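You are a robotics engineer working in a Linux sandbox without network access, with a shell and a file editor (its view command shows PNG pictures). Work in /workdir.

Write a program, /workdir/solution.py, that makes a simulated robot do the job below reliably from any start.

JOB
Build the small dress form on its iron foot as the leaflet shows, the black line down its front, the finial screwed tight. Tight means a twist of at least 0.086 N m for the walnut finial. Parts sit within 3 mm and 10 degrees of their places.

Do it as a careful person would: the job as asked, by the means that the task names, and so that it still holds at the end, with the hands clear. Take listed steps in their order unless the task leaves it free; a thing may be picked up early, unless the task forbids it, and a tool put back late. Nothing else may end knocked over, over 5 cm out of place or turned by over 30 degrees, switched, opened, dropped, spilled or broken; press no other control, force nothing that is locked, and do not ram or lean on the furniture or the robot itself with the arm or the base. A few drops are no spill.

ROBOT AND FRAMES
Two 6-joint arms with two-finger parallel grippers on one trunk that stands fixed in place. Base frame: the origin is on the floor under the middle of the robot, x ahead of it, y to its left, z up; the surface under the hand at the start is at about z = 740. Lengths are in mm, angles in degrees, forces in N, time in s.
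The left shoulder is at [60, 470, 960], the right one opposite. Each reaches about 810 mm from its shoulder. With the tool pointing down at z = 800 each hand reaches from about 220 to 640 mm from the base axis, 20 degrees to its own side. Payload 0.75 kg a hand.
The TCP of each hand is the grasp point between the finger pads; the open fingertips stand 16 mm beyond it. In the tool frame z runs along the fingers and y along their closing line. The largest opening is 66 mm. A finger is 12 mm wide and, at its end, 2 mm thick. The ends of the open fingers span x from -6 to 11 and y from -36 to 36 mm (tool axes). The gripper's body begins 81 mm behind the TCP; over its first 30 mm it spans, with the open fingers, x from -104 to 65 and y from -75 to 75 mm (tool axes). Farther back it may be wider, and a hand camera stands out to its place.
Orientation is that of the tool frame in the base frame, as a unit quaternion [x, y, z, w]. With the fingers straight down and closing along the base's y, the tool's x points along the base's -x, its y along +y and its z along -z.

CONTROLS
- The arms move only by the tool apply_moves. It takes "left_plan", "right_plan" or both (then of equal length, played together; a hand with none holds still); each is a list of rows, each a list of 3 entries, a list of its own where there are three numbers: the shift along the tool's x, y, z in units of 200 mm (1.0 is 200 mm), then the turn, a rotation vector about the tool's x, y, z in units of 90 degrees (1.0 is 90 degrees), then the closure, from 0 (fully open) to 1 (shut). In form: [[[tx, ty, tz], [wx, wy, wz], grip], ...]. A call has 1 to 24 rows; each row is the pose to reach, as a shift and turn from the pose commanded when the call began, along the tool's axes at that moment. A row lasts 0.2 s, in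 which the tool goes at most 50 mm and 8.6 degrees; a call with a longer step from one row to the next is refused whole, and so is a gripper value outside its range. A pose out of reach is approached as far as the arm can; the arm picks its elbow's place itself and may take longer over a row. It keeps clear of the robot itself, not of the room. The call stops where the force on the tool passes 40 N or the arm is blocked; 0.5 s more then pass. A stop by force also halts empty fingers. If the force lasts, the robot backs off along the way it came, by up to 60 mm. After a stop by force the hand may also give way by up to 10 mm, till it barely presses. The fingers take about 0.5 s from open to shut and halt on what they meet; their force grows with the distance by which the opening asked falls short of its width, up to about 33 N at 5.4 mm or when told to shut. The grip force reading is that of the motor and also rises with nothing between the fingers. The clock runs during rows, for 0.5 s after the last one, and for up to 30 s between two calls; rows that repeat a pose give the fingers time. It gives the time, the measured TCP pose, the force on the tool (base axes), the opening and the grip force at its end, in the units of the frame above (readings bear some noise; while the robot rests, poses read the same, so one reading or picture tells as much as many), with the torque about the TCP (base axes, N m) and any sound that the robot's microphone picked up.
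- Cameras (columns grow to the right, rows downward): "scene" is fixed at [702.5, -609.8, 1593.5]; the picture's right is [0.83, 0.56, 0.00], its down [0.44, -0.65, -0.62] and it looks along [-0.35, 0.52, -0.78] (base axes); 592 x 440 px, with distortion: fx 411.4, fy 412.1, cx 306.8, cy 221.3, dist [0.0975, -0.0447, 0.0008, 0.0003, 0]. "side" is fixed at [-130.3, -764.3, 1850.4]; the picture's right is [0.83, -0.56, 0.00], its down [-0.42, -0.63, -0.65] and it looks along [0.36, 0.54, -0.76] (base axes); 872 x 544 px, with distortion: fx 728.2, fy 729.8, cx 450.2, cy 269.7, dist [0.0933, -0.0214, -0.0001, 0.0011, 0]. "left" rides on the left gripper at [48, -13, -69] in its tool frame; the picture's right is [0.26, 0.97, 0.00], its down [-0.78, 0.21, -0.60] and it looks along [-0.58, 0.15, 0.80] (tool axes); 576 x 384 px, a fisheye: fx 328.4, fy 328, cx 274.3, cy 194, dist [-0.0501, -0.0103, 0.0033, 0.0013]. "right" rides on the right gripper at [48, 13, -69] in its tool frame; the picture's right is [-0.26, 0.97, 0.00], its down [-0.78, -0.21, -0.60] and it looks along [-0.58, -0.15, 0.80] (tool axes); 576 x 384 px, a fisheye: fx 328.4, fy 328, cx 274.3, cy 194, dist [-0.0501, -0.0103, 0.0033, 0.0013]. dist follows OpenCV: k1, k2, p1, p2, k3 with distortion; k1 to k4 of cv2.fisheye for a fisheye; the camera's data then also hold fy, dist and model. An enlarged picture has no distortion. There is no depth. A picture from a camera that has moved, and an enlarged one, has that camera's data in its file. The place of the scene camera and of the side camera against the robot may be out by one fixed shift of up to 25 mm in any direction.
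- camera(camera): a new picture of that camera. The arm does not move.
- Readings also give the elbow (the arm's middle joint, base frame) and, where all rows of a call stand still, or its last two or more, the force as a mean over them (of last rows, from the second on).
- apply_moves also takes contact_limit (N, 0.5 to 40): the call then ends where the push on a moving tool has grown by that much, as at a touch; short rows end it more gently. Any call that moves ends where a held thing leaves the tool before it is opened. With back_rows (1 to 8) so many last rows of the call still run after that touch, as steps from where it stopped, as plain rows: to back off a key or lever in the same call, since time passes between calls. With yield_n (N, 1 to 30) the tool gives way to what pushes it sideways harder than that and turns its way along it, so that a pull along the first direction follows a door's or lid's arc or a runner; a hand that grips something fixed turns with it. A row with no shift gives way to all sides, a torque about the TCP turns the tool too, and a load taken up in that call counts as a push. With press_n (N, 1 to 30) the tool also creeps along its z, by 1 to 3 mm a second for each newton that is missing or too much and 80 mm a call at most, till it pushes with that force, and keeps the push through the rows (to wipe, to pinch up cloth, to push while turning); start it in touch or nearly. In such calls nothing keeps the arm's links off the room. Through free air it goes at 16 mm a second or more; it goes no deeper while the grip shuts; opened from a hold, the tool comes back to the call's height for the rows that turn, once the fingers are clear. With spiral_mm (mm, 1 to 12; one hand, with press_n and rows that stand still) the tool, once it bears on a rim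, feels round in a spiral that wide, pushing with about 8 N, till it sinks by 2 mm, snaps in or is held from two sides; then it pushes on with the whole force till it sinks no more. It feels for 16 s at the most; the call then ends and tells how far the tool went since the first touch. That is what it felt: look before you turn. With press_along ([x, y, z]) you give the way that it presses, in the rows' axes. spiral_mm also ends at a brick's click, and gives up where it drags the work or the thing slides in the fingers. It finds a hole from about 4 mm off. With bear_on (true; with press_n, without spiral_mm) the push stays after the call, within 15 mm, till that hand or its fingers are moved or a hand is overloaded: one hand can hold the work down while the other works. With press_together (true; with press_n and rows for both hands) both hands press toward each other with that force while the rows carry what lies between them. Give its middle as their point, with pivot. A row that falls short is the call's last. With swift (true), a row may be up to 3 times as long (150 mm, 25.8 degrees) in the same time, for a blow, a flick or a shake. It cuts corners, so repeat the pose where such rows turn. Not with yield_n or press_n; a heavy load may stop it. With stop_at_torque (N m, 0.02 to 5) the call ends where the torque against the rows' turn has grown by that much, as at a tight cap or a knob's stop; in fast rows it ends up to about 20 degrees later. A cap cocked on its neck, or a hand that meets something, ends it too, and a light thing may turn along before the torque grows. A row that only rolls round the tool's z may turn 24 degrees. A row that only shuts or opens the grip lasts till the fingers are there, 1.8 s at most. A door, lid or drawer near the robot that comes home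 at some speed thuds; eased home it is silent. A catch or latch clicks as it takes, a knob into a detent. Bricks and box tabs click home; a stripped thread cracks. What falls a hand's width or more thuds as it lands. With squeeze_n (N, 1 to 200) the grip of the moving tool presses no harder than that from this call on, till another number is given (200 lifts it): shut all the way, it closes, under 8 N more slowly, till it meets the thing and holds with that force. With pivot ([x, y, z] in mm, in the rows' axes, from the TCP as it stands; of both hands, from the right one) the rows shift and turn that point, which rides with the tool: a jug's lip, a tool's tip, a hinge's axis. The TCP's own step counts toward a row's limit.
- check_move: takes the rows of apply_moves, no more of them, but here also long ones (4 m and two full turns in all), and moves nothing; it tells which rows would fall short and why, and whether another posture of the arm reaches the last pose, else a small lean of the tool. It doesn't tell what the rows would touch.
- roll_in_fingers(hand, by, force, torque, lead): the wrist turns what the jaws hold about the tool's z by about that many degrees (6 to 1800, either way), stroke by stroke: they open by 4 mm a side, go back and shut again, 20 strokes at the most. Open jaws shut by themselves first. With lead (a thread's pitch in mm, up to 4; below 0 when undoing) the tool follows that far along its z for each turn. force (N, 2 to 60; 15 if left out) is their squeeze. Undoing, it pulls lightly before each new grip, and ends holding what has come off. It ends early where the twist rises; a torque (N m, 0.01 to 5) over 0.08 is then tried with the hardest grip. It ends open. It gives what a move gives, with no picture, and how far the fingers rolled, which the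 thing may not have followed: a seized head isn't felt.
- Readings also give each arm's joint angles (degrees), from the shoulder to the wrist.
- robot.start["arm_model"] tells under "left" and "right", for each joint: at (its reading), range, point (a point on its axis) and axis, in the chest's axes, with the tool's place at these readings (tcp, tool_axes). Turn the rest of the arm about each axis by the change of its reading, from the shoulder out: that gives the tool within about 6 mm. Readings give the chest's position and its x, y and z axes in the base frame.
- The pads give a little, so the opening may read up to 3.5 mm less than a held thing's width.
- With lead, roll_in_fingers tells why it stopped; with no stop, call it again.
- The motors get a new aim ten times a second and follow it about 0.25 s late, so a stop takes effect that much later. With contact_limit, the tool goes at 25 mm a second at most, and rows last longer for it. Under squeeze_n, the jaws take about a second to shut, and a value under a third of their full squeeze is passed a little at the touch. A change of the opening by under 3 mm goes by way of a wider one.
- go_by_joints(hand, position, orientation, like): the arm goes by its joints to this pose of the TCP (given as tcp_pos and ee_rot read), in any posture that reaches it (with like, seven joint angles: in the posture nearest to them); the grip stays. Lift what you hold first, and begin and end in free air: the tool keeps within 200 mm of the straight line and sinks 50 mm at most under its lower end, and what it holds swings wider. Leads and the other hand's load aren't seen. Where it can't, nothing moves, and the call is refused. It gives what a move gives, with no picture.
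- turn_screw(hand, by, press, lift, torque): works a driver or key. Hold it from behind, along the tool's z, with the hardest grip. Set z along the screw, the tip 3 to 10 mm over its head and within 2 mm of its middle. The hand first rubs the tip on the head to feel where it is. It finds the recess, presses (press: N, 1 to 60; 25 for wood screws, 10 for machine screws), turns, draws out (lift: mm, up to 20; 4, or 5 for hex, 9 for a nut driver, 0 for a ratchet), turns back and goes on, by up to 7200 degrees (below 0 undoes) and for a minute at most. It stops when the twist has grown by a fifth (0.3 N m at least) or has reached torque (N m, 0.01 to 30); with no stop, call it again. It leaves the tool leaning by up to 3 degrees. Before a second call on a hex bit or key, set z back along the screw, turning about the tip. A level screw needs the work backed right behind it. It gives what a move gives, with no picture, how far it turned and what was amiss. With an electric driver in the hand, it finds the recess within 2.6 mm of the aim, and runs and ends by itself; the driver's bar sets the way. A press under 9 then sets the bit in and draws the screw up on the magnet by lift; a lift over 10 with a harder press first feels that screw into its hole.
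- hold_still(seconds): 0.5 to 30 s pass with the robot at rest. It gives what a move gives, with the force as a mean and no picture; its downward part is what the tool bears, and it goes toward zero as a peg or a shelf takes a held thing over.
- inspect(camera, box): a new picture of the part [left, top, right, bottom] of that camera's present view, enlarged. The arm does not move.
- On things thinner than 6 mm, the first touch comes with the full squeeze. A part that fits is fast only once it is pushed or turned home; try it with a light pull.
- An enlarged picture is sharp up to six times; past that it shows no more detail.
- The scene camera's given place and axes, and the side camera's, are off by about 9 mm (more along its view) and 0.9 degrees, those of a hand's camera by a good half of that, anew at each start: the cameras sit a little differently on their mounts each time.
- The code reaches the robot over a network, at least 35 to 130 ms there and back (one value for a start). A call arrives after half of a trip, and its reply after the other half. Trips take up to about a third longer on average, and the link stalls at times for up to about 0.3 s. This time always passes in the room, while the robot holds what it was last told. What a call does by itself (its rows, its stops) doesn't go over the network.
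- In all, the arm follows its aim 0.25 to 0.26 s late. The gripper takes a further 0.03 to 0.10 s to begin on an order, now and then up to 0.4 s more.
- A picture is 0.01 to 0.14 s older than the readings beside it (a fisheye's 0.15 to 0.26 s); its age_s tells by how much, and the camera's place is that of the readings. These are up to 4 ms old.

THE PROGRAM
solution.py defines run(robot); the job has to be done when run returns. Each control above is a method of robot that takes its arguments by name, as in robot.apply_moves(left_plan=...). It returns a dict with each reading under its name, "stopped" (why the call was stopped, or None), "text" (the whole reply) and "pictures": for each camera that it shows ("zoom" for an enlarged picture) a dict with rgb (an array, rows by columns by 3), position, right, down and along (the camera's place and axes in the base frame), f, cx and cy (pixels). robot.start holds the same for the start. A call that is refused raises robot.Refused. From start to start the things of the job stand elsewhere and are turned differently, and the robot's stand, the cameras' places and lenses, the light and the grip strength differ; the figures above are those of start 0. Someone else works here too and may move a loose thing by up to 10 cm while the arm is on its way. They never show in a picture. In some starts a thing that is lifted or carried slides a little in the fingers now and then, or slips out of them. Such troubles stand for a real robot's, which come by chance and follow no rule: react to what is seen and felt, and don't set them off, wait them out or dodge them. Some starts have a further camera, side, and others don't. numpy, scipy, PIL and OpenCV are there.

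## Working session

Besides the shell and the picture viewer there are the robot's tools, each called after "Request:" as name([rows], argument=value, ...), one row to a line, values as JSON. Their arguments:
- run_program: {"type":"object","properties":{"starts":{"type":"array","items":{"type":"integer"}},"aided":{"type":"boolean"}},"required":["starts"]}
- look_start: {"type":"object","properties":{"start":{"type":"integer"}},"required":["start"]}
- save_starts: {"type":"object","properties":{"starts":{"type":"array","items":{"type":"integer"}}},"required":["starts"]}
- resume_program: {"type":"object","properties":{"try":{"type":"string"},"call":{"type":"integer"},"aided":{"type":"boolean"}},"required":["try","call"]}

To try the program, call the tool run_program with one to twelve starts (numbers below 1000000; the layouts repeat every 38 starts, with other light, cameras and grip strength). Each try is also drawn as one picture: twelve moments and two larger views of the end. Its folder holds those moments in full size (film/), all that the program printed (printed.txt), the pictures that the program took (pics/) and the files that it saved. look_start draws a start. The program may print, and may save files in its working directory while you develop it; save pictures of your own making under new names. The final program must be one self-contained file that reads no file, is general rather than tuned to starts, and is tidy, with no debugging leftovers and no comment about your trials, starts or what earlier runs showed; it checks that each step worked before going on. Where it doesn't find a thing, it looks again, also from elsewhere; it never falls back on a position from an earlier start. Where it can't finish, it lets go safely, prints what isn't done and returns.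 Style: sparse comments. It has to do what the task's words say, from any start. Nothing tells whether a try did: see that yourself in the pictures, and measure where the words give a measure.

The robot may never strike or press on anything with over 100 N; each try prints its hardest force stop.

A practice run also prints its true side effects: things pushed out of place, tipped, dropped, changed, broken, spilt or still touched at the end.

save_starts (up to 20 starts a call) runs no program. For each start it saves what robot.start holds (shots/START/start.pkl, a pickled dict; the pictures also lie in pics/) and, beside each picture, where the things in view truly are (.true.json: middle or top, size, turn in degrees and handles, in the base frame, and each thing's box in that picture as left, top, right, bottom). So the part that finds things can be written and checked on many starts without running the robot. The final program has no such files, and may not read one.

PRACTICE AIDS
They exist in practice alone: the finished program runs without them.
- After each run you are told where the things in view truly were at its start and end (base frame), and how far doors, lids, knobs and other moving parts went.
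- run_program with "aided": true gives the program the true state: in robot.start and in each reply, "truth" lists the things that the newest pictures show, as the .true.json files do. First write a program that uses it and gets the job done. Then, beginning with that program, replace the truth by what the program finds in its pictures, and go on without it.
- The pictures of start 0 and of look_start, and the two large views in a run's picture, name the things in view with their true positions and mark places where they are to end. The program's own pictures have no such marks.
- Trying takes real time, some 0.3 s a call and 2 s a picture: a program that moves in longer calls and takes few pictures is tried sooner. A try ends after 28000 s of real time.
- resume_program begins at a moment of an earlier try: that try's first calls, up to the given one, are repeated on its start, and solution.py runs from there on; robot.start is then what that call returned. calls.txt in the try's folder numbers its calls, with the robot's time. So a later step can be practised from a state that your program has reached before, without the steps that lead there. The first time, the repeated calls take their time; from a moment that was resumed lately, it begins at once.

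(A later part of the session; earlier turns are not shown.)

```bash
cd /workdir; cat src/a_geom.py src/b_parts.py src/d_arm.py
```

```text
"""Builds the dress form: one arm stacks the parts, the other fetches for it and watches each joint."""
import itertools
import math

import cv2
import numpy as np
from scipy.optimize import linear_sum_assignment
from scipy.spatial import ConvexHull

cv2.setNumThreads(1)

UP = np.array([0.0, 0.0, 1.0])


# ---------------------------------------------------------------- poses (mm, degrees)

def norm(v):
    return np.sqrt(np.einsum("...i,...i", v, v))


def unit(v):
    return v / (norm(v)[..., None] + 1e-12)


def across(a, b):
    """Level distance."""
    return norm((a - b)[..., :2])


def wrap(angle):
    return (angle + 180) % 360 - 180


def bearing(v):
    return math.degrees(math.atan2(v[1], v[0]))


def heading(angle):
    return np.array([math.cos(math.radians(angle)), math.sin(math.radians(angle)), 0.0])


def between(a, b):
    return math.degrees(math.acos(np.clip(unit(a) @ unit(b), -1, 1)))


def pose(shift=(0, 0, 0), turn=(0, 0, 0)):
    T = np.eye(4)
    T[:3, :3] = cv2.Rodrigues(np.radians(np.asarray(turn, float)))[0]
    T[:3, 3] = shift
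    return T


def spin(angle):
    return pose(turn=(0, 0, angle))


def turn_of(T):
    R = T[:3, :3]
    s = np.array([R[2, 1] - R[1, 2], R[0, 2] - R[2, 0], R[1, 0] - R[0, 1]]) / 2
    c = (np.trace(R) - 1) / 2
    if c < -0.99:
        return np.degrees(cv2.Rodrigues(np.ascontiguousarray(R))[0].ravel())
    return unit(s) * math.degrees(math.atan2(norm(s), c))


def inv(T):
    U = np.eye(4)
    U[:3, :3] = T[:3, :3].T
    U[:3, 3] = -U[:3, :3] @ T[:3, 3]
    return U


def apply(T, points):
    return np.asarray(points, float) @ T[:3, :3].T + T[:3, 3]


def moved(T, shift, turn=(0, 0, 0)):
    """T shifted, and turned about its own origin, both in the outer axes."""
    U = pose(turn=turn) @ T
    U[:3, 3] = T[:3, 3] + shift
    return U


def raised(T, dz):
    return moved(T, UP * dz)


def placed(T, local, point):
    """T shifted so that its point `local` lies at `point`."""
    return moved(T, np.asarray(point, float) - apply(T, local))


def gap(A, B):
    """Shift and turn that take pose A to pose B, in the outer axes."""
    return B[:3, 3] - A[:3, 3], turn_of(B[:3, :3] @ A[:3, :3].T)


def tilt_of(T):
    return between(T[:3, 2], UP)


def levelled(T, axis=UP):
    """T with the least turn that lays its z along the axis."""
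    return moved(T, 0, unit(np.cross(T[:3, 2], axis)) * between(T[:3, 2], axis))


def yaw_of(T):
    return bearing(levelled(T)[:3, 0])


# ---------------------------------------------------------------- shapes

class Solid:
    """A body lofted through rings of points, or, from a single ring, a flat mark."""

    def __init__(self, rings, paint=None, crease=28):
        rings = np.asarray(rings, float)
        self.paint = paint
        m, n = rings.shape[:2]
        self.points = rings.reshape(-1, 3)
        at = np.arange(m * n).reshape(m, n)
        nxt = np.roll(rings, -1, 1)
        caps = np.repeat(unit(np.cross(rings, nxt).sum(1))[:, None], n, 1)
        walls = unit(np.cross(nxt[1:] - rings[:-1], rings[1:] - nxt[:-1]))
        first = -caps[:1] if m > 1 else caps
        self.ends = np.stack([np.r_[at, at[:-1]], np.r_[np.roll(at, -1, 1), at[1:]]], -1).reshape(-1, 2)
        self.normals = np.stack([np.r_[first, walls, walls].reshape(-1, 3),
                                 np.r_[walls, caps[-1:], np.roll(walls, 1, 1)].reshape(-1, 3)])
        self.sharp = (self.normals[0] * self.normals[1]).sum(1) < math.cos(math.radians(crease))
        self.flat = m == 1
        self._planes = None
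        self.corners = rings[:, ::max(1, n // 24)].reshape(-1, 3)
        self.middle = (self.corners.min(0) + self.corners.max(0)) / 2
        self.radius = norm(self.corners - self.middle).max()
        some = np.linspace(0, len(self.corners) - 1, min(len(self.corners), 17)).astype(int)
        self.probes = self.middle + 0.6 * (self.corners[some] - self.middle)

    def edges_from(self, eye):
        facing = (self.normals * unit(eye - self.points[self.ends[:, 0]])).sum(2)
        if self.flat:
            return self.ends[facing[0] > 0.2]
        front = facing > 0
        return self.ends[(front[0] != front[1]) | (self.sharp & front[0])]

    def hides(self, eye, points, grow):
        rays, middle = points - eye, self.middle - eye
        near = middle @ middle - (unit(rays) @ middle) ** 2 < (self.radius + grow) ** 2
        if self.flat or not near.any():
            return near & False
        if self._planes is None:
            self._planes = np.unique(ConvexHull(self.corners).equations.round(3), axis=0).astype(np.float32)
        normal, offset = self._planes[:, :3], self._planes[:, 3] - np.float32(grow)
        rate = rays[near].astype(np.float32) @ normal.T + np.float32(1e-9)
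        t = -(normal @ eye.astype(np.float32) + offset) / rate
        near[near] = np.where(rate < 0, t, 0).max(1, initial=0) < np.where(rate > 0, t, 1).min(1, initial=1)
        return near


def oval(z, a, front=None, back=None, power=2.0, n=48):
    t = np.arange(n) * 2 * np.pi / n
    r = (np.abs(np.cos(t)) ** power + np.abs(np.sin(t)) ** power) ** (-1 / power)
    return np.c_[a * r * np.cos(t), np.where(t > np.pi, front or a, back or a) * r * np.sin(t), np.full(n, float(z))]


def rectangle(z, x0, x1, y0, y1):
    return np.array([[x0, y0, z], [x1, y0, z], [x1, y1, z], [x0, y1, z]], float)


def trapezoid(z, back, front, depth, inset=0.0):
    slope = (back - front) / depth / 2
    side = inset * math.hypot(1, slope)
    b, f, d = back / 2 - side - slope * inset, front / 2 - side + slope * inset, depth / 2 - inset
    return np.array([[-f, -d, z], [f, -d, z], [b, d, z], [-b, d, z]])


# ---------------------------------------------------------------- the kit

BIG_KEY, SMALL_KEY, PEG = (32, 22, 14), (15, 8, 11), 9
BOARD, LEAFLET = np.array([165.0, 390.0, 9.0]), np.array([148.0, 210.0, 265.0])

# The torso every 6 mm, its shoulders every 3 mm: half width, depth to the front, depth to the back, bust.
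TORSO_LEVELS = np.r_[0:144:6, 144:169:3]
TORSO = np.array([
    [42.0, 42.9, 43.5, 43.9, 44.0, 43.6, 42.6, 41.4, 40.0, 38.2, 35.8, 33.5, 31.5, 30.1, 29.5, 30.0, 31.0,
     32.2, 33.4, 34.8, 36.0, 36.9, 37.6, 38.3, 39.6, 41.3, 43.3, 44.8, 44.6, 42.9, 39.2, 31.3, 19.0],
    [25.0, 25.4, 25.7, 25.9, 26.0, 26.0, 25.8, 25.5, 25.1, 24.5, 23.6, 22.7, 22.1, 21.8, 21.9, 22.4, 23.1,
     24.4, 25.8, 27.3, 28.6, 29.7, 29.9, 28.7, 27.0, 25.3, 23.5, 21.6, 20.0, 18.5, 17.1, 15.5, 14.1],
    [28.0, 28.9, 29.5, 29.9, 30.0, 29.7, 29.0, 28.1, 27.1, 25.7, 24.2, 22.7, 21.6, 20.7, 20.3, 20.3, 20.6,
     21.0, 21.6, 22.2, 22.6, 22.9, 23.2, 23.1, 23.6, 23.3, 22.8, 22.2, 21.5, 20.5, 19.1, 17.2, 15.0],
    [0] * 18 + [0.3, 0.65, 1.25, 2.15, 2.55, 1.65] + [0] * 9]).T


class Part:
    """Origin: the middle of the underside. The front is -y. `height` is where the next part sits."""

    def __init__(self, name, height, solids, is_round=False, keyed=True):
        self.name, self.height, self.solids, self.round, self.keyed = name, height, solids, is_round, keyed
        self.corners = np.concatenate([solid.corners for solid in solids])
        self.half = np.abs(solids[0].points[:, :2]).max(0)
        self.top = self.corners[:, 2].max()
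        self.middle = UP * height / 2
        self.radius = norm(self.corners - self.middle).max()
        self.pose = self.last_seen = self.missed_at = None

    @property
    def centre(self):
        return apply(self.pose, self.middle)

    def attitudes(self, tumbled=False):
        """The ways it may rest, each with its middle over the origin."""
        if self.round:
            tips = [0] if self.name == "foot" or self.name == "ring" and not tumbled else [0, 92]
        else:
            tips = [0, 90, -90, 180, 155, -155] if tumbled else [0]
        poses = [spin(yaw) @ pose(turn=(tip, 0, 0)) for tip in tips
                 for yaw in (range(0, 360, 15 if self.radius > 20 else 45) if tip or self.keyed else [0])]
        return [placed(T, self.middle, UP * -apply(T, self.corners - self.middle)[:, 2].min()) for T in poses]

    def distance(self, points):
        """Roughly how far points, given in its own frame, lie outside it."""
        nearest = np.inf
        for solid in self.solids:
            if not solid.flat:
                half, p = np.ptp(solid.corners, axis=0) / 2, np.abs(points - solid.middle) + 1e-6
                k = norm(p[:, :2] / half[:2])
                aside = k * (k - 1) / norm(p[:, :2] / half[:2] ** 2) - 1
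                nearest = np.minimum(nearest, np.maximum(aside, p[:, 2] - half[2]))
        return nearest


def peg(z, key, paint):
    return Solid([trapezoid(z, *key), trapezoid(z + PEG - 1.95, *key), trapezoid(z + PEG, *key, 1.75)], paint)


def socket(key):
    return Solid([trapezoid(0, *key, -0.3)[::-1]])


def turned(heights, radii, paint, crease=28, n=48):
    return Solid([oval(z, r, n=n) for z, r in zip(heights, radii)], paint, crease)


def section(name, k, paint, key):
    rings = []
    for z, (a, front, back, bust) in zip(TORSO_LEVELS - 24 * k, TORSO):
        if 0 <= z <= 24:
            ring = oval(z, a, front, back, 2.33, 72)
            aside = np.degrees(np.arctan2(ring[:, 0], -ring[:, 1]))
            swell = bust * sum(np.exp(-((aside - lobe) / 36.6) ** 2) for lobe in (-27, 27))
            rings.append(ring + unit(ring * [1, 1, 0]) * swell[:, None])
    seam = np.array(rings)[:, 54]
    line = Solid([np.r_[seam + [0.93, -0.1, 0], seam[::-1] - [0.93, 0.1, 0]]])
    rim = [Solid(rings[-1:])] if key == SMALL_KEY else []
    return Part(name, 24, [Solid(rings, "linen", 40), peg(24, key, paint), socket(BIG_KEY), line] + rim)


def make_kit():
    """The parts in the leaflet's order."""
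    dome = turned([0, 7.3, 9.1, 12.4, 14.5, 15.5, 16.3], [60, 60, 57, 48, 36, 24, 14], "iron", 70, 72)
    dot = Solid([oval(14.3, 4, n=24) - [0, 40, 0]], "white")
    plate = Solid([oval(0, 41.6, 24.0, 27.1, 2.33, 72), oval(13, 42, 25, 28, 2.33, 72)], "walnut")
    column = turned(np.linspace(0, 55, 7), [13.4, 13.3, 12.9, 12.4, 12.7, 13.2, 13.5], "walnut")
    neck = turned(np.linspace(0, 20, 4), [13.55, 12.8, 12.45, 12.6], "linen")
    stud = turned([20, 38.4, 40], [2.95, 2.95, 2], "brass", 45, 24)
    finial = turned([3.1, 6.2, 17.5, 20.5, 23, 25], [9.2, 12.7, 12.7, 10.3, 7.3, 2.2], "walnut", 60)
    bore = Solid([oval(0, 3.5, n=24)[::-1]])
    torso = zip(["hem", "hip", "belly", "waist", "rib", "bust", "shoulder"],
                ["red", "orange", "yellow", "green", "teal", "blue", "purple"])
    return [Part("foot", 20, [dome, peg(20, SMALL_KEY, "brass"), turned([16.3, 20], [13.55] * 2, None), dot], True),
            Part("column", 55, [column, peg(55, SMALL_KEY, "linen"), socket(SMALL_KEY)], True),
            Part("plate", 13, [plate, peg(13, BIG_KEY, "linen"), socket(SMALL_KEY)]),
            *[section(name, k, paint, BIG_KEY if k < 6 else SMALL_KEY) for k, (name, paint) in enumerate(torso)],
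            Part("neck", 20, [neck, stud, socket(SMALL_KEY)], True, False),
            Part("ring", 10, [turned([0, 10], [14.5] * 2, "silver"), Solid([oval(10, 3.5, n=24)]), bore], True, False),
            Part("finial", 25, [finial, turned([0, 3.1], [8.9] * 2, None), bore], True, False)]


def make_board():
    """Origin: the middle of its top."""
    x, y, _ = BOARD
    return Part("board", 0, [Solid([rectangle(0, -x, x, -y, y)])])


def make_leaflet():
    """The sheet on its stand. Origin: the middle of its lower edge; it leans back along +x."""
    back, half, top = LEAFLET
    return Part("leaflet", top, [Solid([rectangle(8, 0, 2, -half, half), rectangle(top, back, back + 2, -half, half)])])


# ---------------------------------------------------------------- arms

CRANK, LINK, HAND, OPENING = 59.6, 300.0, 199.7, 66.0
LOWEST, HIGHEST = np.array([-165, -60, 14, -165, 13, -165]), np.array([165, 68, 160, 165, 121, 165])
PARK = np.array([0.0, -25, 108, 0, 97, 0])
PLAY = np.array([0.28, 0.7, 0.4, 0.07, 0.05, 0.2])
PAD = np.array([2.5, 0.0, 9.0])
FINGER = Solid([rectangle(-75, -20, 20, 5, 26), rectangle(-45, -28, 30, 4, 28),
                rectangle(-22, -19, 20, 2.5, 22), rectangle(16, -2.5, 8, 0, 2)])


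class Trouble(Exception):
    """A step did not work out."""


def finger_poses(tool, width):
    return [tool @ np.diag([1, side, 1, 1]) @ pose((0, width / 2, 0)) for side in (1, -1)]


def hinge(axis, angle, shift=(0, 0, 0)):
    c, s = math.cos(math.radians(angle)), math.sin(math.radians(angle))
    x, y, z = shift
    if axis == "y":
        return np.array([[c, 0, s, x], [0, 1, 0, y], [-s, 0, c, z], [0, 0, 0, 1]])
    return np.array([[c, -s, 0, x], [s, c, 0, y], [0, 0, 1, z], [0, 0, 0, 1]])


class Arm:
    """Works in true joint angles: what the motors read, plus offsets that the pictures give."""

    def __init__(self, robot, side):
        self.robot, self.side = robot, side
        self.shoulder = np.add(robot.start["chest position"], robot.start["arm_model"][side]["point"][1])
        self.offset, self.sag, self.trend = np.zeros(6), np.zeros(6), np.zeros(6)
        self.closure, self.load, self.grip, self.astray = 0.0, None, None, False
        self.read(robot.start)
        self.command = self.aim = self.motors
        self.camera = Camera(robot, side, self)

    def fk(self, q):
        return (hinge("z", q[0], self.shoulder) @ hinge("y", q[1]) @ hinge("y", q[2], (CRANK, 0, LINK))
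                @ hinge("z", q[3], (0, 0, LINK)) @ hinge("y", q[4]) @ hinge("z", q[5], (0, 0, HAND)))

    def ik(self, T):
        x, y, z = T[:3, 3] - HAND * T[:3, 2] - self.shoulder
        upper, crank = math.hypot(CRANK, LINK), math.degrees(math.atan2(CRANK, LINK))
        d = min(max(math.hypot(x, y, z), 20), upper + LINK - 1e-6)
        swing, lean = math.degrees(math.atan2(y, x)), math.degrees(math.atan2(math.hypot(x, y), z))
        first = lean - math.degrees(math.acos((upper ** 2 + d * d - LINK ** 2) / (2 * upper * d))) - crank
        second = lean + math.degrees(math.acos((LINK ** 2 + d * d - upper ** 2) / (2 * LINK * d)))
        M = (hinge("z", swing) @ hinge("y", second)).T @ T
        wrist = math.atan2(M[1, 2], M[0, 2]), math.acos(max(-1, min(1, M[2, 2]))), math.atan2(M[2, 1], -M[2, 0])
        return np.array([swing, first, second - first, *map(math.degrees, wrist)])

    def solve(self, T, spare=0):
        q, spare = self.ik(T), spare * np.array([1, 0.25, 0.8, 1, 0.5, 1])
        return q if ((q > LOWEST + spare) & (q < HIGHEST - spare)).all() else None

    @property
    def joints(self):
        return self.motors + self.offset

    @property
    def tool(self):
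        return self.fk(self.joints)

    @property
    def load_pose(self):
        return self.tool @ inv(self.grip)

    def read(self, reply):
        *axis, w = reply[self.side + "_ee_rot"]
        turn = unit(axis) * 2 * math.degrees(math.atan2(norm(axis), w))
        self.motors = self.ik(pose(reply[self.side + "_tcp_pos"], turn))
        self.width = reply[self.side + "_width"]
        return reply

    def reset(self, q):
        """Goes to a posture by the robot's own path, after which the commanded pose is known exactly."""
        T = self.fk(q - self.offset)
        turn = np.radians(turn_of(T))
        mirror = 1 if self.side == "right" else -1
        self.read(self.robot.go_by_joints(
            hand=self.side, position=T[:3, 3].tolist(),
            orientation=[*(unit(turn) * math.sin(norm(turn) / 2)).tolist(), math.cos(norm(turn) / 2)],
            like=np.insert((q - self.offset) * [mirror, 1, 1, mirror, 1, mirror], 2, 0).tolist()))
        self.command, self.aim, self.astray = q - self.offset, q, False

    def send(self, commands, **options):
        """Plays motor commands, one a row, or more where the step is too long for one."""
        path = []
        for a, b in zip([self.command, *commands], commands):
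            shift, turn = gap(self.fk(a), self.fk(b))
            most = 8.2 if np.abs(a - b)[:5].max() > 1e-6 else 23
            path += list(np.linspace(a, b, int(max(norm(shift) / 47, norm(turn) / most)) + 2)[1:])
        for first in range(0, len(path), 24):
            start = inv(self.fk(self.command))
            steps = [start @ self.fk(q) for q in path[first:first + 24]]
            rows = [[(T[:3, 3] / 200).tolist(), (turn_of(T) / 90).tolist(), self.closure] for T in steps]
            reply = self.read(self.robot.apply_moves(**{self.side + "_plan": rows}, **options))
            self.command = path[first + len(rows) - 1]
            if reply["stopped"] or norm(gap(self.fk(self.command), self.fk(self.motors))[0]) > 45:
                self.lose_track()
                raise Trouble(f"the {self.side} arm stopped: {reply['stopped'] or 'short of its aim'}")
        return reply

    def lose_track(self):
        self.command, self.aim, self.astray = self.motors, self.joints, True

    def follow(self, path, rest=1):
        """Plays postures, one a row, leading each joint by its friction."""
        commands = []
        for q in path:
            self.trend = np.clip(self.trend + (q - self.aim) / 0.1, -1, 1)
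            self.aim = q
            commands.append(q - self.offset + self.sag + PLAY * self.trend)
        self.send(commands + commands[-1:] * rest)

    def travel(self, stations):
        """Sweeps through postures in free air, gently at both ends."""
        stations = [self.aim, *stations]
        dense = np.concatenate([np.linspace(a, b, 25) for a, b in zip(stations, stations[1:])])
        poses = [self.fk(q) for q in dense]
        steps = [max(norm(s) / 40, norm(t) / 7.2) + 1e-6 for s, t in map(gap, poses, poses[1:])]
        run = np.r_[0, np.cumsum(steps)]
        calls = math.ceil(run[-1] / 21)
        rows = np.arange(math.ceil(run[-1] / calls + 1))
        pace = np.minimum(np.minimum(rows, rows[::-1]) + 0.5, 1)
        for k in range(calls):
            at = (k + np.cumsum(pace) / pace.sum()) * run[-1] / calls
            self.follow(np.transpose([np.interp(at, run, column) for column in dense.T]), int(k == calls - 1))
        self.learn()

    def learn(self):
        self.sag = (self.sag + 0.6 * (self.aim - self.joints)).clip(-2, 2)
        self.aim = self.joints

    def relax(self):
        """From the next row on, no joint strains against its friction, so that none slips by itself."""
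        self.aim, self.trend = self.joints, np.zeros(6)

    def glide(self, T, step=12.0, rest=1):
        """Moves the tool along a straight line."""
        start = self.fk(self.aim)
        shift, turn = gap(start, T)
        n = math.ceil(max(norm(shift) / step, norm(turn) / 6, 0.5))
        path = [self.ik(moved(start, shift * k / n, turn * k / n)) for k in range(1, n + 1)]
        for first in range(0, n, 22):
            self.follow(path[first:first + 22], rest)

    def open(self, width=OPENING):
        self.closure = max(0.0, 1 - width / OPENING)
        self.send([self.command])

    def shut(self):
        self.open(0)
```

```bash
cd /workdir; cat src/c_vision.py
```

```text
# ---------------------------------------------------------------- pictures

# Ranges of hue, saturation and value.
PAINTS = {"red": (-8, 12, .45, 1, 110, 255), "orange": (19, 34, .55, 1, 150, 255),
          "yellow": (44, 64, .45, 1, 140, 255), "green": (90, 125, .35, 1, 60, 255),
          "teal": (155, 185, .35, 1, 80, 255), "blue": (218, 248, .3, 1, 70, 255),
          "purple": (280, 330, .3, 1, 60, 255), "linen": (25, 65, .15, .52, 130, 255),
          "walnut": (12, 30, .3, .75, 35, 200), "brass": (30, 56, .4, 1, 60, 255),
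          "iron": (-60, 42, 0, .3, 25, 130), "silver": (-180, 180, 0, .33, 70, 255),
          "white": (-180, 180, 0, .2, 170, 255)}


def contrast(change):
    """Size of a change of log colour, in which hue counts for more than brightness."""
    r, g, b = change[..., 0], change[..., 1], change[..., 2]
    return np.sqrt(np.maximum(2 * (r * r + g * g + b * b) - 5 / 9 * (r + g + b) ** 2, 0))


class Pinhole:
    def __init__(self, camera_pose, f, centre, size):
        self.pose, self.f, self.centre, self.size = camera_pose, f, np.array(centre), np.array(size)

    @property
    def eye(self):
        return self.pose[:3, 3]

    def pixel(self, points):
        seen = (points - self.eye) @ self.pose[:3, :3]
        return seen[..., :2] / np.maximum(seen[..., 2:], 2) * self.f + self.centre

    def ray(self, pixel):
        xy = (np.asarray(pixel, float) - self.centre) / self.f
        return np.concatenate([xy, np.ones_like(xy[..., :1])], -1) @ self.pose[:3, :3].T

    def shows(self, points, margin=3):
        pixels = self.pixel(points)
        return ((pixels > margin) & (pixels < self.size - 1 - margin)).all(-1)

    def grain(self, point):
        """Millimetres per pixel at a point."""
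        return max((point - self.eye) @ self.pose[:3, 2], 20) / self.f

    def outline(self, part, T, count):
        """About `count` points on the edges that a part at pose T shows, their pixels and their normals there."""
        eye = apply(inv(T), self.eye)
        edges = [solid.points[solid.edges_from(eye)] for solid in part.solids]
        owner = np.repeat(np.arange(len(edges)), [len(e) for e in edges])
        ends = np.concatenate(edges)
        seen = self.pixel(apply(T, ends))
        run = np.r_[0, np.cumsum(norm(seen[:, 1] - seen[:, 0]) + 1e-9)]
        at = (np.arange(count) + 0.5) * run[-1] / count
        i = np.searchsorted(run, at) - 1
        ways = ends[i, 1] - ends[i, 0]
        points = ends[i, 0] + ways * ((at - run[i]) / (run[i + 1] - run[i]))[:, None]
        keep = unhidden(part, eye, points, owner[i])
        points, ways = apply(T, points[keep]), unit(ways[keep]) @ T[:3, :3].T
        pixels = self.pixel(points)
        return points, pixels, unit(self.pixel(points + 0.05 * ways) - pixels)[:, ::-1] * [1, -1]

    def patches(self, part, T):
        """For each paint of a part, points that ought to show it."""
        owner = np.repeat(np.arange(len(part.solids)), [len(solid.probes) for solid in part.solids])
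        probes = np.concatenate([solid.probes for solid in part.solids])
        keep = unhidden(part, apply(inv(T), self.eye), probes, owner)
        return [(solid.paint, apply(T, probes[keep & (owner == k)])) for k, solid in enumerate(part.solids)
                if solid.paint and keep[owner == k].any()]


def unhidden(part, eye, points, owner):
    keep = np.ones(len(points), bool)
    for k, solid in enumerate(part.solids):
        if not solid.flat:
            test = keep & (owner != k)
            keep[test] = ~solid.hides(eye, points[test], -0.5)
    return keep


class View(Pinhole):
    """An enlarged picture. Blockers, each (solid, pose, margin), are what stands in its way."""

    def __init__(self, picture, camera):
        super().__init__(None, picture["f"], (picture["cx"], picture["cy"]), picture["rgb"].shape[1::-1])
        self.tone = cv2.GaussianBlur(np.log(picture["rgb"].astype(np.float32) + 40), (0, 0), 0.9)
        self.camera = camera
        self.motors, self.width = (camera.arm.motors, camera.arm.width) if camera.arm else (None, None)
        self.refresh()

    def refresh(self):
        arm = self.camera.arm
        self.pose = self.camera.pose(self.motors)
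        self.blockers = [(FINGER, T, 1.5) for T in finger_poses(arm.fk(self.motors + arm.offset), self.width)] \
            if arm else []

    def clear(self, points, blockers=()):
        keep = self.shows(points)
        for solid, T, margin in [*self.blockers, *blockers]:
            into = inv(T)
            keep[keep] = ~solid.hides(apply(into, self.eye), apply(into, points[keep]), margin)
        return keep

    def sample(self, pixels, image=None):
        return cv2.remap(self.tone if image is None else image, pixels.astype(np.float32), None, cv2.INTER_LINEAR,
                         borderMode=cv2.BORDER_REPLICATE)

    def find_edges(self, pixels, normals, reach):
        """For each pixel, the offset along its normal to the likeliest edge, and that edge's strength (0 to 1)."""
        steps = np.arange(-int(reach) - 2, int(reach) + 3, dtype=float)
        across = normals[:, None, ::-1] * [1, -1]
        lanes = [self.sample(pixels[:, None] + normals[:, None] * steps[:, None] + k * across) for k in (-2, 0, 2)]
        mean = sum(lanes) / 3
        slope = contrast(mean[:, 2:] - mean[:, :-2]) / 2
        skew = contrast(lanes[2] - lanes[0])[:, 2:-2] / 4
        before, here, after = slope[:, :-2], slope[:, 1:-1], slope[:, 2:]
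        clean = np.maximum(here - 1.2 * skew - 0.004, 0)
        strength = clean / (clean + 0.025) * ((here >= before) & (here > after))
        offset = steps[2:-2] + np.clip(0.5 * (after - before) / np.maximum(2 * here - before - after, 1e-6), -1, 1)
        best = (strength * np.exp(-(offset / reach) ** 2)).argmax(1)
        rows = np.arange(len(best))
        return offset[rows, best], strength[rows, best]


def likeness(tone, paint):
    """How well colours match a paint, from 0 to 1. Overexposed ones may be paler."""
    h0, h1, s0, s1, v0, v1 = PAINTS[paint]
    h, s, v = cv2.split(cv2.cvtColor(np.maximum(np.exp(tone) - 40, 1), cv2.COLOR_RGB2HSV))
    off_hue = np.maximum(np.abs(wrap(h - (h0 + h1) / 2)) - (h1 - h0) / 2, 0) * np.minimum(s / 0.2, 1)
    s0 = s0 - 0.02 * (v - 240).clip(0, 12)
    return np.exp(-(off_hue / 6) ** 2 - ((s - s.clip(s0, s1)) / 0.12) ** 2 - (np.log(v / v.clip(v0, v1)) / 0.3) ** 2)


class Chart(Pinhole):
    """A view redrawn coarsely, square to the x-y plane of `frame`, to try many places of a part at once."""

    def __init__(self, view, frame, radius, grain, blockers=(), faint=0.04):
        eye, size = apply(inv(frame), view.eye), int(2 * radius / grain)
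        super().__init__(frame @ pose(eye, (180, 0, 0)), eye[2] / grain,
                         size / 2 + eye[:2] * [1, -1] / grain, (size, size))
        grid = self.eye + eye[2] * self.ray(np.dstack(np.meshgrid(np.arange(size), np.arange(size))))
        blur = 0.4 * grain / view.grain(frame[:3, 3])
        self.tone = view.sample(view.pixel(grid), cv2.GaussianBlur(view.tone, (0, 0), blur))
        known = view.shows(grid).astype(np.uint8)
        for solid, T, _ in [*view.blockers, *blockers]:
            corners = self.pixel(apply(T, solid.corners)).clip(-1e5, 1e5)
            cv2.fillConvexPoly(known, cv2.convexHull(corners.astype(np.int32)), 0)
        self.known = cv2.erode(known, np.ones((5, 5))) > 0
        gx, gy = cv2.Sobel(self.tone, -1, 1, 0) / 8, cv2.Sobel(self.tone, -1, 0, 1) / 8
        slopes = [contrast(gx * math.cos(a) + gy * math.sin(a)) for a in np.arange(8) * math.pi / 8]
        self.step, self.edges, self.paints = grain, [], {}
        for k in range(8):
            clean = np.maximum(slopes[k] - 1.2 * slopes[k - 4], 0)
            clean /= clean + faint
            clean = (cv2.dilate(clean, np.ones((3, 3))) + clean) / 2
            self.edges.append(cv2.GaussianBlur(np.where(self.known, clean, np.float32(0.2)), (0, 0), 0.7))

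    def slide(self, part, T, radius):
        """The best score, and its pose, among the shifts of pose T within the plane."""
        grain = self.grain(apply(T, part.middle))
        n = math.ceil(radius / grain)

        def mean(images, pixels):
            corners = np.clip(np.round(pixels).astype(int) - n, 0, self.size - 2 * n - 1).tolist()
            return sum(im[y:y + 2 * n + 1, x:x + 2 * n + 1] for im, (x, y) in zip(images, corners)) / len(corners)

        _, pixels, normals = self.outline(part, T, 80)
        facing = np.round(np.arctan2(normals[:, 1], normals[:, 0]) / math.pi * 8).astype(int) % 8
        score = mean([self.edges[k] for k in facing], pixels)
        for paint, points in self.patches(part, T):
            score = score * (0.4 + 0.6 * mean(itertools.repeat(self.paint(paint)), self.pixel(points)))
        y, x = np.unravel_index(score.argmax(), score.shape)
        return float(score[y, x]), moved(T, self.pose[:3, :2] @ [x - n, y - n] * grain)

    def paint(self, name):
        if name not in self.paints:
            self.paints[name] = np.where(self.known, likeness(self.tone, name), np.float32(0.2))
        return self.paints[name]

    def hints(self, part, radius):
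        """Where all the paints of a part show within that distance."""
        grain, found = self.step, True
        for solid in part.solids[:2]:
            if solid.paint:
                k = max(2, int(0.5 * np.ptp(solid.corners, axis=0)[:2].min() / grain))
                solid_there = (cv2.blur(self.paint(solid.paint), (k, k)) > 0.5).astype(np.uint8)
                found = found & (cv2.dilate(solid_there, np.ones((int(2 * radius / grain),) * 2)) > 0)
        return found


class Fit:
    """A part's pose, fitted to the edges of a view from a guess whose doubt (mm, degrees; base axes) is given."""

    def __init__(self, view, part, guess, doubt, blockers=(), reach=3.0):
        prior = np.diag(1 / np.square(doubt, dtype=float))
        self.grain = grain = view.grain(apply(guess, part.middle))
        self.pose, self.quality, self.share, self.afloat = guess, 0.0, 0.0, 0.0
        count = int(np.clip(4 * part.radius / grain, 100, 320))
        for reach in np.geomspace(np.clip(reach / grain, 4, 30), 2.5, 6):
            points, pixels, normals = view.outline(part, self.pose, count)
            keep = view.clear(points, blockers)
            if keep.sum() < 20:
                return
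            points, pixels, normals = points[keep], pixels[keep], normals[keep]
            miss, strength = view.find_edges(pixels, normals, reach)
            seen = apply(inv(view.pose), points)
            pull = np.c_[normals, -(normals * seen[:, :2]).sum(1) / seen[:, 2]] * view.f / seen[:, 2:]
            pull = pull @ view.pose[:3, :3].T
            rates = np.c_[pull, np.radians(np.cross(points - self.pose[:3, 3], pull))]
            back, hold, step = np.concatenate(gap(self.pose, guess)), prior * (reach / 2.5) ** 2, np.zeros(6)
            for width in (reach, reach / 2, reach / 3):
                weight = strength / (1 + ((miss - rates @ step) / width) ** 2) ** 2 / (1 + (0.25 / grain) ** 2)
                step = np.linalg.solve((rates.T * weight) @ rates + hold, rates.T @ (weight * miss) + hold @ back)
            self.pose = moved(self.pose, step[:3], step[3:])
        close = np.exp(-((miss - rates @ step) / max(1.2, 0.35 / grain)) ** 2)
        self.share = keep.mean()
        self.quality = (close * np.minimum(strength / 0.4, 1)).mean() * min(1.0, 0.6 + 0.6 * self.share)
        for paint, points in view.patches(part, self.pose):
            points = points[view.clear(points, blockers)]
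            match = likeness(view.sample(view.pixel(points)[None]), paint).mean() if len(points) else 0.3
            self.quality *= min(1.0, 0.5 + 1.2 * match)


class Camera:
    def __init__(self, robot, name, arm=None):
        self.robot, self.name, self.arm = robot, name, arm
        self.lens = lens = robot.start["pictures"][name]
        u, _, v = np.linalg.svd(np.c_[lens["right"], lens["down"], lens["along"]])
        self.mount = pose(lens["position"])
        self.mount[:3, :3] = u @ v
        if arm:
            self.mount = inv(arm.tool) @ self.mount
        self.error = np.zeros(6)

    def pose(self, motors):
        carrier = self.arm.fk(motors + self.arm.offset) if self.arm else np.eye(4)
        return carrier @ self.mount @ pose(self.error[:3], self.error[3:])

    def take(self, centre, radius):
        """A view of a ball of space, or None where the camera does not see it."""
        lens, size = self.lens, self.lens["rgb"].shape[1::-1]
        centre = apply(inv(self.pose(self.arm and self.arm.motors)), centre)
        rim = apply(levelled(pose(centre), unit(centre)), oval(0, radius, n=16))
        angle = np.minimum(np.arctan2(norm(rim[:, :2]), rim[:, 2]), 0.75)
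        out = angle if self.arm else np.tan(angle)
        out = out * (1 + lens["dist"][0] * out ** 2 + lens["dist"][1] * out ** 4)
        pixels = (unit(rim[:, :2]) * out[:, None] * lens["f"] + [lens["cx"], lens["cy"]]).clip(0, size)
        if centre[2] <= 0 or np.ptp(pixels, axis=0).min() < 20:
            return None
        box = np.r_[pixels.min(0), pixels.max(0)].round().astype(int).tolist()
        return View(self.robot.inspect(camera=self.name, box=box)["pictures"]["zoom"], self)
```

```bash
cd /workdir; cat src/e_bench.py
```

```text
# ---------------------------------------------------------------- what is where

FOUND, SURE = 0.52, 0.68


class Bench:
    """The known places of things, and the sightings from which the arms and their cameras are calibrated."""

    def __init__(self, arms):
        self.arms = arms
        self.kit, self.board, self.leaflet = make_kit(), make_board(), make_leaflet()
        self.table = 740.0
        self.trails, self.old_trails = {}, []

    def standing(self, *without):
        return [(part, part.pose) for part in self.kit if part.pose is not None and part not in without]

    def missing(self):
        return [part for part in self.kit if part.pose is None]

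    def blockers(self, view, centre, radius, *without):
        """The known parts that may hide a ball of space."""
        ray = centre - view.eye
        return [(part.solids[0], T, 1.0) for part, T in self.standing(*without)
                if (part.centre - view.eye) @ ray > 0 and view.eye[2] > T[2, 3] + part.top
                and norm(np.cross(part.centre - view.eye, unit(ray))) < radius + part.radius]

    def on_board(self, points):
        """How far inside the board's edge points lie."""
        return (BOARD[:2] - np.abs(apply(inv(self.board.pose), points)[..., :2])).min(-1)

    def rested(self, view, part, fit):
        """A fitted pose, moved along the line of sight until it rests on the board or on the table."""
        T = fit.pose
        centre = apply(T, part.middle)
        inside = self.on_board(centre) if self.board.pose is not None else 20
        if tilt_of(T) < (12 if inside > 8 else 4):
            T = placed(levelled(T), part.middle, centre)
            inside += 8
        level = self.table + BOARD[2] * (inside > 2)
        ray = unit(centre - view.eye)
        fit.afloat = (level - apply(T, part.corners)[:, 2].min()) / ray[2]
        return moved(T, ray * fit.afloat) if abs(fit.afloat) < 4 * depth_doubt(view, part, fit) else fit.pose

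    def note(self, view, part, fit):
        """Takes a fit as the place of a loose part."""
        T = self.rested(view, part, fit)
        if part.pose is None or norm(gap(part.pose, T)[0]) > 8:
            self.forget(part)
        part.pose = T
        self.log(view, part, fit)

    def log(self, view, part, fit):
        if view.camera.arm:
            seen = apply(inv(view.pose), apply(fit.pose, part.middle))
            self.trails.setdefault(part, []).append((view.camera, view.motors, seen, depth_doubt(view, part, fit)))

    def forget(self, part):
        if part in self.trails:
            self.old_trails.append((self.trails.pop(part), self.known_height(part)))
        part.pose = None

    def known_height(self, part):
        flat = part.pose is not None and tilt_of(part.pose) < 1 and part.pose[2, 3] < self.table + 22
        if flat and (self.board.pose is None or self.on_board(part.centre) > 8):
            return BOARD[2] + part.middle[2]
        return None

    def calibrate(self):
        """Joint offsets, camera mounts and table height that make all sightings of each thing agree."""
        knobs = [(arm, values, i) for arm in self.arms for values in (arm.offset, arm.camera.error) for i in range(6)]
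        prior = 1 / np.square([1, 0.7, 0.7, 2.5, 2, 5, 4, 4, 5, 0.6, 0.6, 0.6] * 2 + [3.0])
        trails = self.old_trails + [(trail, self.known_height(part)) for part, trail in self.trails.items()]
        for tolerance in (40, 15, 6, 3, 2.5):
            H = np.diag(prior)
            g = -prior * np.array([values[i] for _, values, i in knobs] + [self.table - 740])
            cache = {}
            for trail, height in trails:
                terms = []
                for camera, motors, seen, depth in trail:
                    if id(motors) not in cache:
                        cache[id(motors)] = camera_rates(camera, motors, knobs)
                    C, rates = cache[id(motors)]
                    ray = C[:3, :3] @ unit(seen)
                    spread = np.eye(3) * (0.3 + 0.0015 * norm(seen)) ** 2 + np.outer(ray, ray) * depth ** 2
                    terms.append((apply(C, seen), (rates @ np.r_[seen, 1]).T, np.linalg.inv(spread)))
                if height:
                    rates = np.zeros((3, len(prior)))
                    rates[2, -1] = 1
                    terms.append((UP * (self.table + height), rates, np.diag([0, 0, 4.0])))
                places, rates, weights = map(np.array, zip(*terms))
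                W = weights
                for _ in range(4):
                    miss = places - np.linalg.solve(W.sum(0), np.einsum("nij,nj->i", W, places))
                    off = np.einsum("ni,nij,nj->n", miss, weights, miss)
                    used, W = W, weights / (1 + off / tolerance ** 2)[:, None, None]
                rates = rates - np.linalg.solve(used.sum(0), (used @ rates).sum(0))
                H += np.einsum("nia,nib->ab", rates, used @ rates)
                g -= np.einsum("ni,nia->a", miss, used @ rates)
            step = np.linalg.solve(H, g)
            for (_, values, i), change in zip(knobs, step):
                values[i] += change
            self.table += step[-1]
        for arm in self.arms:
            arm.aim = arm.joints

    def spot(self, view, part, guesses, radius, doubt=(6, 6, 6, 5, 5, 10), blockers=()):
        """The best fit of a part within a distance of guesses that share their middle, or None."""
        if view is None:
            return None
        centre = apply(guesses[0], part.middle)
        sight = unit(view.eye - centre)
        normal = UP if sight[2] > 0.5 else sight
        extent = radius + 1.1 * part.radius / (sight @ normal) + 4
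        blockers = [*blockers, *self.blockers(view, centre, extent, part)]
        grain = max(1.4 * view.grain(centre), extent / 90, part.radius / 45)
        chart = Chart(view, levelled(pose(centre), normal), extent, grain)
        fit = best_fit(view, chart, part, [chart.slide(part, T, radius) for T in guesses], doubt, blockers)
        return fit if fit.quality > FOUND else None

    def scan(self, view, parts, beyond=60, tumbled=False):
        """Searches a whole view, up to a distance beyond the board, for loose parts: a list of (part, fit)."""
        level = self.table + BOARD[2]
        cell = np.clip(0.11 * (view.eye[2] - level), 20, 50)
        cells = np.array([(x, y, level) for x in np.arange(200 + cell, 850, 2 * cell)
                          for y in np.arange(-900, 900, 2 * cell)])
        cells = cells[view.clear(cells[:, None] + rectangle(14, -cell, cell, -cell, cell) * [0.6, 0.6, 1]).any(1)]
        cells = cells[self.in_range(cells, beyond, cell)]
        if not len(cells) or not parts:
            return []
        centre, radius = (cells.min(0) + cells.max(0)) / 2 + UP * 14, np.ptp(cells, axis=0).max() / 2 + cell + 75
        sheet = [] if self.leaflet.pose is None else [(self.leaflet.solids[0], self.leaflet.pose, 5.0)]
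        chart = Chart(view, pose(centre), radius, max(1.3, radius / 250), sheet + self.blockers(view, centre, radius))
        columns, rows = chart.pixel(cells + UP * 14).astype(int).T
        found = []
        for part in parts:
            attitudes = part.attitudes(tumbled)
            hinted = cells[chart.hints(part, cell + 0.4 * part.radius)[rows, columns]]
            scores = [max(chart.slide(part, moved(T, c), cell + 2)[0] for T in attitudes[::2]) for c in hinted]
            for k in np.argsort(scores)[::-1][:3]:
                if scores[k] > max(0.15, 0.7 * max(scores)):
                    slides = [chart.slide(part, moved(T, hinted[k]), cell + 2) for T in attitudes]
                    blockers = sheet + self.blockers(view, hinted[k], 2 * cell + part.radius)
                    fit = best_fit(view, chart, part, slides, (15, 15, 15, 5, 5, 10), blockers)
                    if fit.quality > FOUND + 0.08 * part.round and fit.share > 0.6:
                        found.append((part, fit))
        return [(part, fit) for part, fit in found if self.in_range(fit.pose[:3, 3], beyond)]

    def in_range(self, points, beyond, slack=0):
        """On the robot's side the table ends just past the board."""
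        if self.board.pose is None:
            return points[..., 0] < 700 + slack
        ahead = apply(inv(self.board.pose), points)[..., 0] + BOARD[0]
        return (self.on_board(points) > -beyond - slack) & (ahead > -40 - slack)

    def adopt(self, sightings, slack=3):
        """Gives the parts that have no place yet those free places that, taken together, suit them best."""
        scores, spots, poses = np.zeros((len(self.kit), len(sightings))), [], {}
        for view, part, fit in sightings:
            T = self.rested(view, part, fit)
            centre = apply(T, part.middle)
            score = fit.quality / (1 + (fit.afloat / (depth_doubt(view, part, fit) + slack) / 3) ** 4)
            taken = any(other.distance(apply(inv(U), [[*centre[:2], other.centre[2]]]))[0] < 5
                        for other, U in self.standing() if abs(other.centre[2] - centre[2]) < 40
                        and (other.name != "foot" or part.last_seen is None or across(other.centre, centre) < 22))
            refuted = part.missed_at is not None and across(part.missed_at, centre) < 12
            if part.pose is None and score > FOUND - 0.04 and not taken and not refuted:
                spots.append(centre)
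                key = self.kit.index(part), int(np.argmax(across(np.array(spots), centre) < 20 + slack))
                score += 0.3 * (part.radius > 33)
                if score > scores[key]:
                    scores[key], poses[key] = score, T
        for key in zip(*linear_sum_assignment(scores, maximize=True)):
            if key in poses:
                self.kit[key[0]].pose = poses[key]

    def gather(self, views, wanted, slack):
        sightings = []
        for view in views:
            hits = self.scan(view, wanted)
            sightings += [(view, *hit) for hit in hits]
            self.adopt([(view, part, fit) for part, fit in hits if part.radius > 33 and fit.quality > 0.75], slack)
            wanted = [part for part in wanted if part.pose is None]
        self.adopt(sightings, slack)

    def digest(self, views):
        """Finds the kit and the board in overlapping views from both hands, and calibrates on them."""
        self.gather(views, [part for part in self.kit if part.radius > 33], 15)
        self.review(views, 55)
        self.find_board(views)
        self.gather(views, self.missing(), 3)
        self.review(views, 8)

    def review(self, views, radius):
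        self.trails, best = {}, {}
        for view in views:
            for part, T in self.standing():
                fit = view.clear(part.centre[None])[0] and self.spot(view, part, [T], radius, (15, 15, 15, 4, 4, 10))
                if fit and fit.share > 0.6:
                    self.log(view, part, fit)
                    if part not in best or fit.quality > best[part][1].quality:
                        best[part] = view, fit, inv(view.pose) @ fit.pose
        self.calibrate()
        for view in views:
            view.refresh()
        for part, (view, fit, seen) in best.items():
            fit.pose = view.pose @ seen
            part.pose = self.rested(view, part, fit)

    def find_board(self, views):
        places = np.array([part.centre for part, _ in self.standing()])
        frame = pose((*(places.min(0) + places.max(0))[:2] / 2, self.table + BOARD[2]))
        total, count = 0, 0
        for view in views:
            chart = Chart(view, frame, 680, 3.5, faint=0.02)
            total, count = total + np.array(chart.edges) * chart.known, count + chart.known
        chart.edges = (total + 0.05) / (count + 0.25)
        self.board.pose = max((chart.slide(self.board, frame @ spin(yaw), 220) for yaw in np.arange(-20, 20, 0.7)),
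                              key=lambda slide: slide[0])[1]
        for doubt in (3, 0.2):
            for view in views:
                fit = Fit(view, self.board, self.board.pose, [doubt, doubt, 1e-3, 1e-4, 1e-4, doubt / 5], reach=5)
                if fit.quality > 0.3:
                    self.board.pose = fit.pose

    def find_leaflet(self, cameras):
        """Trues the fixed cameras on the board. Unseen, the leaflet is taken to stand right at the board's edge."""
        board, leaflet, best = self.board, self.leaflet, FOUND
        leaflet.pose = board.pose @ pose((BOARD[0] + 30, 0, -BOARD[2]))
        for camera in cameras:
            view = camera.take(board.centre + UP * 60, 520)
            fit = self.spot(view, board, [board.pose], 40, (20, 20, 20, 1, 1, 1.5))
            if fit:
                camera.mount = board.pose @ inv(fit.pose) @ camera.mount
                view.refresh()
                guess = board.pose @ pose((BOARD[0] + 80, 0, -BOARD[2]))
                chart = Chart(view, pose(apply(guess, leaflet.middle)), 750, 5, faint=0.03)
                slides = [chart.slide(leaflet, guess @ pose((0, y, 0), (0, 0, yaw)), 45)
                          for y in (-135, -45, 45, 135) for yaw in range(-20, 21, 2)]
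                for _, T in sorted(slides, key=lambda slide: -slide[0])[:5]:
                    fit = Fit(view, leaflet, T, (30, 30, 2, 0.3, 2, 3), reach=12)
                    if fit.quality > best:
                        leaflet.pose, best = levelled(fit.pose), fit.quality


def depth_doubt(view, part, fit):
    return 0.4 + norm(fit.pose[:3, 3] - view.eye) * (0.1 + 0.3 * fit.grain) / part.radius


def camera_rates(camera, motors, knobs):
    """A hand camera's pose, and how it changes with each calibrated value."""
    C = camera.pose(motors)
    rates = np.zeros((len(knobs) + 1, 3, 4))
    for k, (arm, values, i) in enumerate(knobs):
        if arm is camera.arm:
            values[i] += 0.01
            rates[k] = (camera.pose(motors) - C)[:3] / 0.01
            values[i] -= 0.01
    return C, rates


def best_fit(view, chart, part, slides, doubt, blockers):
    """Fits the best few distinct slides, and, if none convinces, the best one leaning each way."""
    starts = []
    for _, T in sorted(slides, key=lambda slide: -slide[0]):
        if len(starts) < 3 and all(norm(gap(T, other)[1]) > 40 for other in starts):
            starts.append(T)
    reach = max(2.5, 2 * chart.step)
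    fit = max((Fit(view, part, T, doubt, blockers, reach) for T in starts), key=lambda f: f.quality)
    if 0.2 < fit.quality < SURE and doubt[3] > 2:
        centre = apply(fit.pose, part.middle)
        leans = [placed(moved(T, 0, heading(way) * lean), part.middle, centre)
                 for T in starts[:2] for way in range(0, 360, 45) for lean in (16, 36)]
        leans = sorted((chart.slide(part, T, 8) for T in leans), key=lambda slide: -slide[0])[:3]
        fit = max([fit] + [Fit(view, part, T, doubt, blockers, reach) for _, T in leans], key=lambda f: f.quality)
    return fit
```

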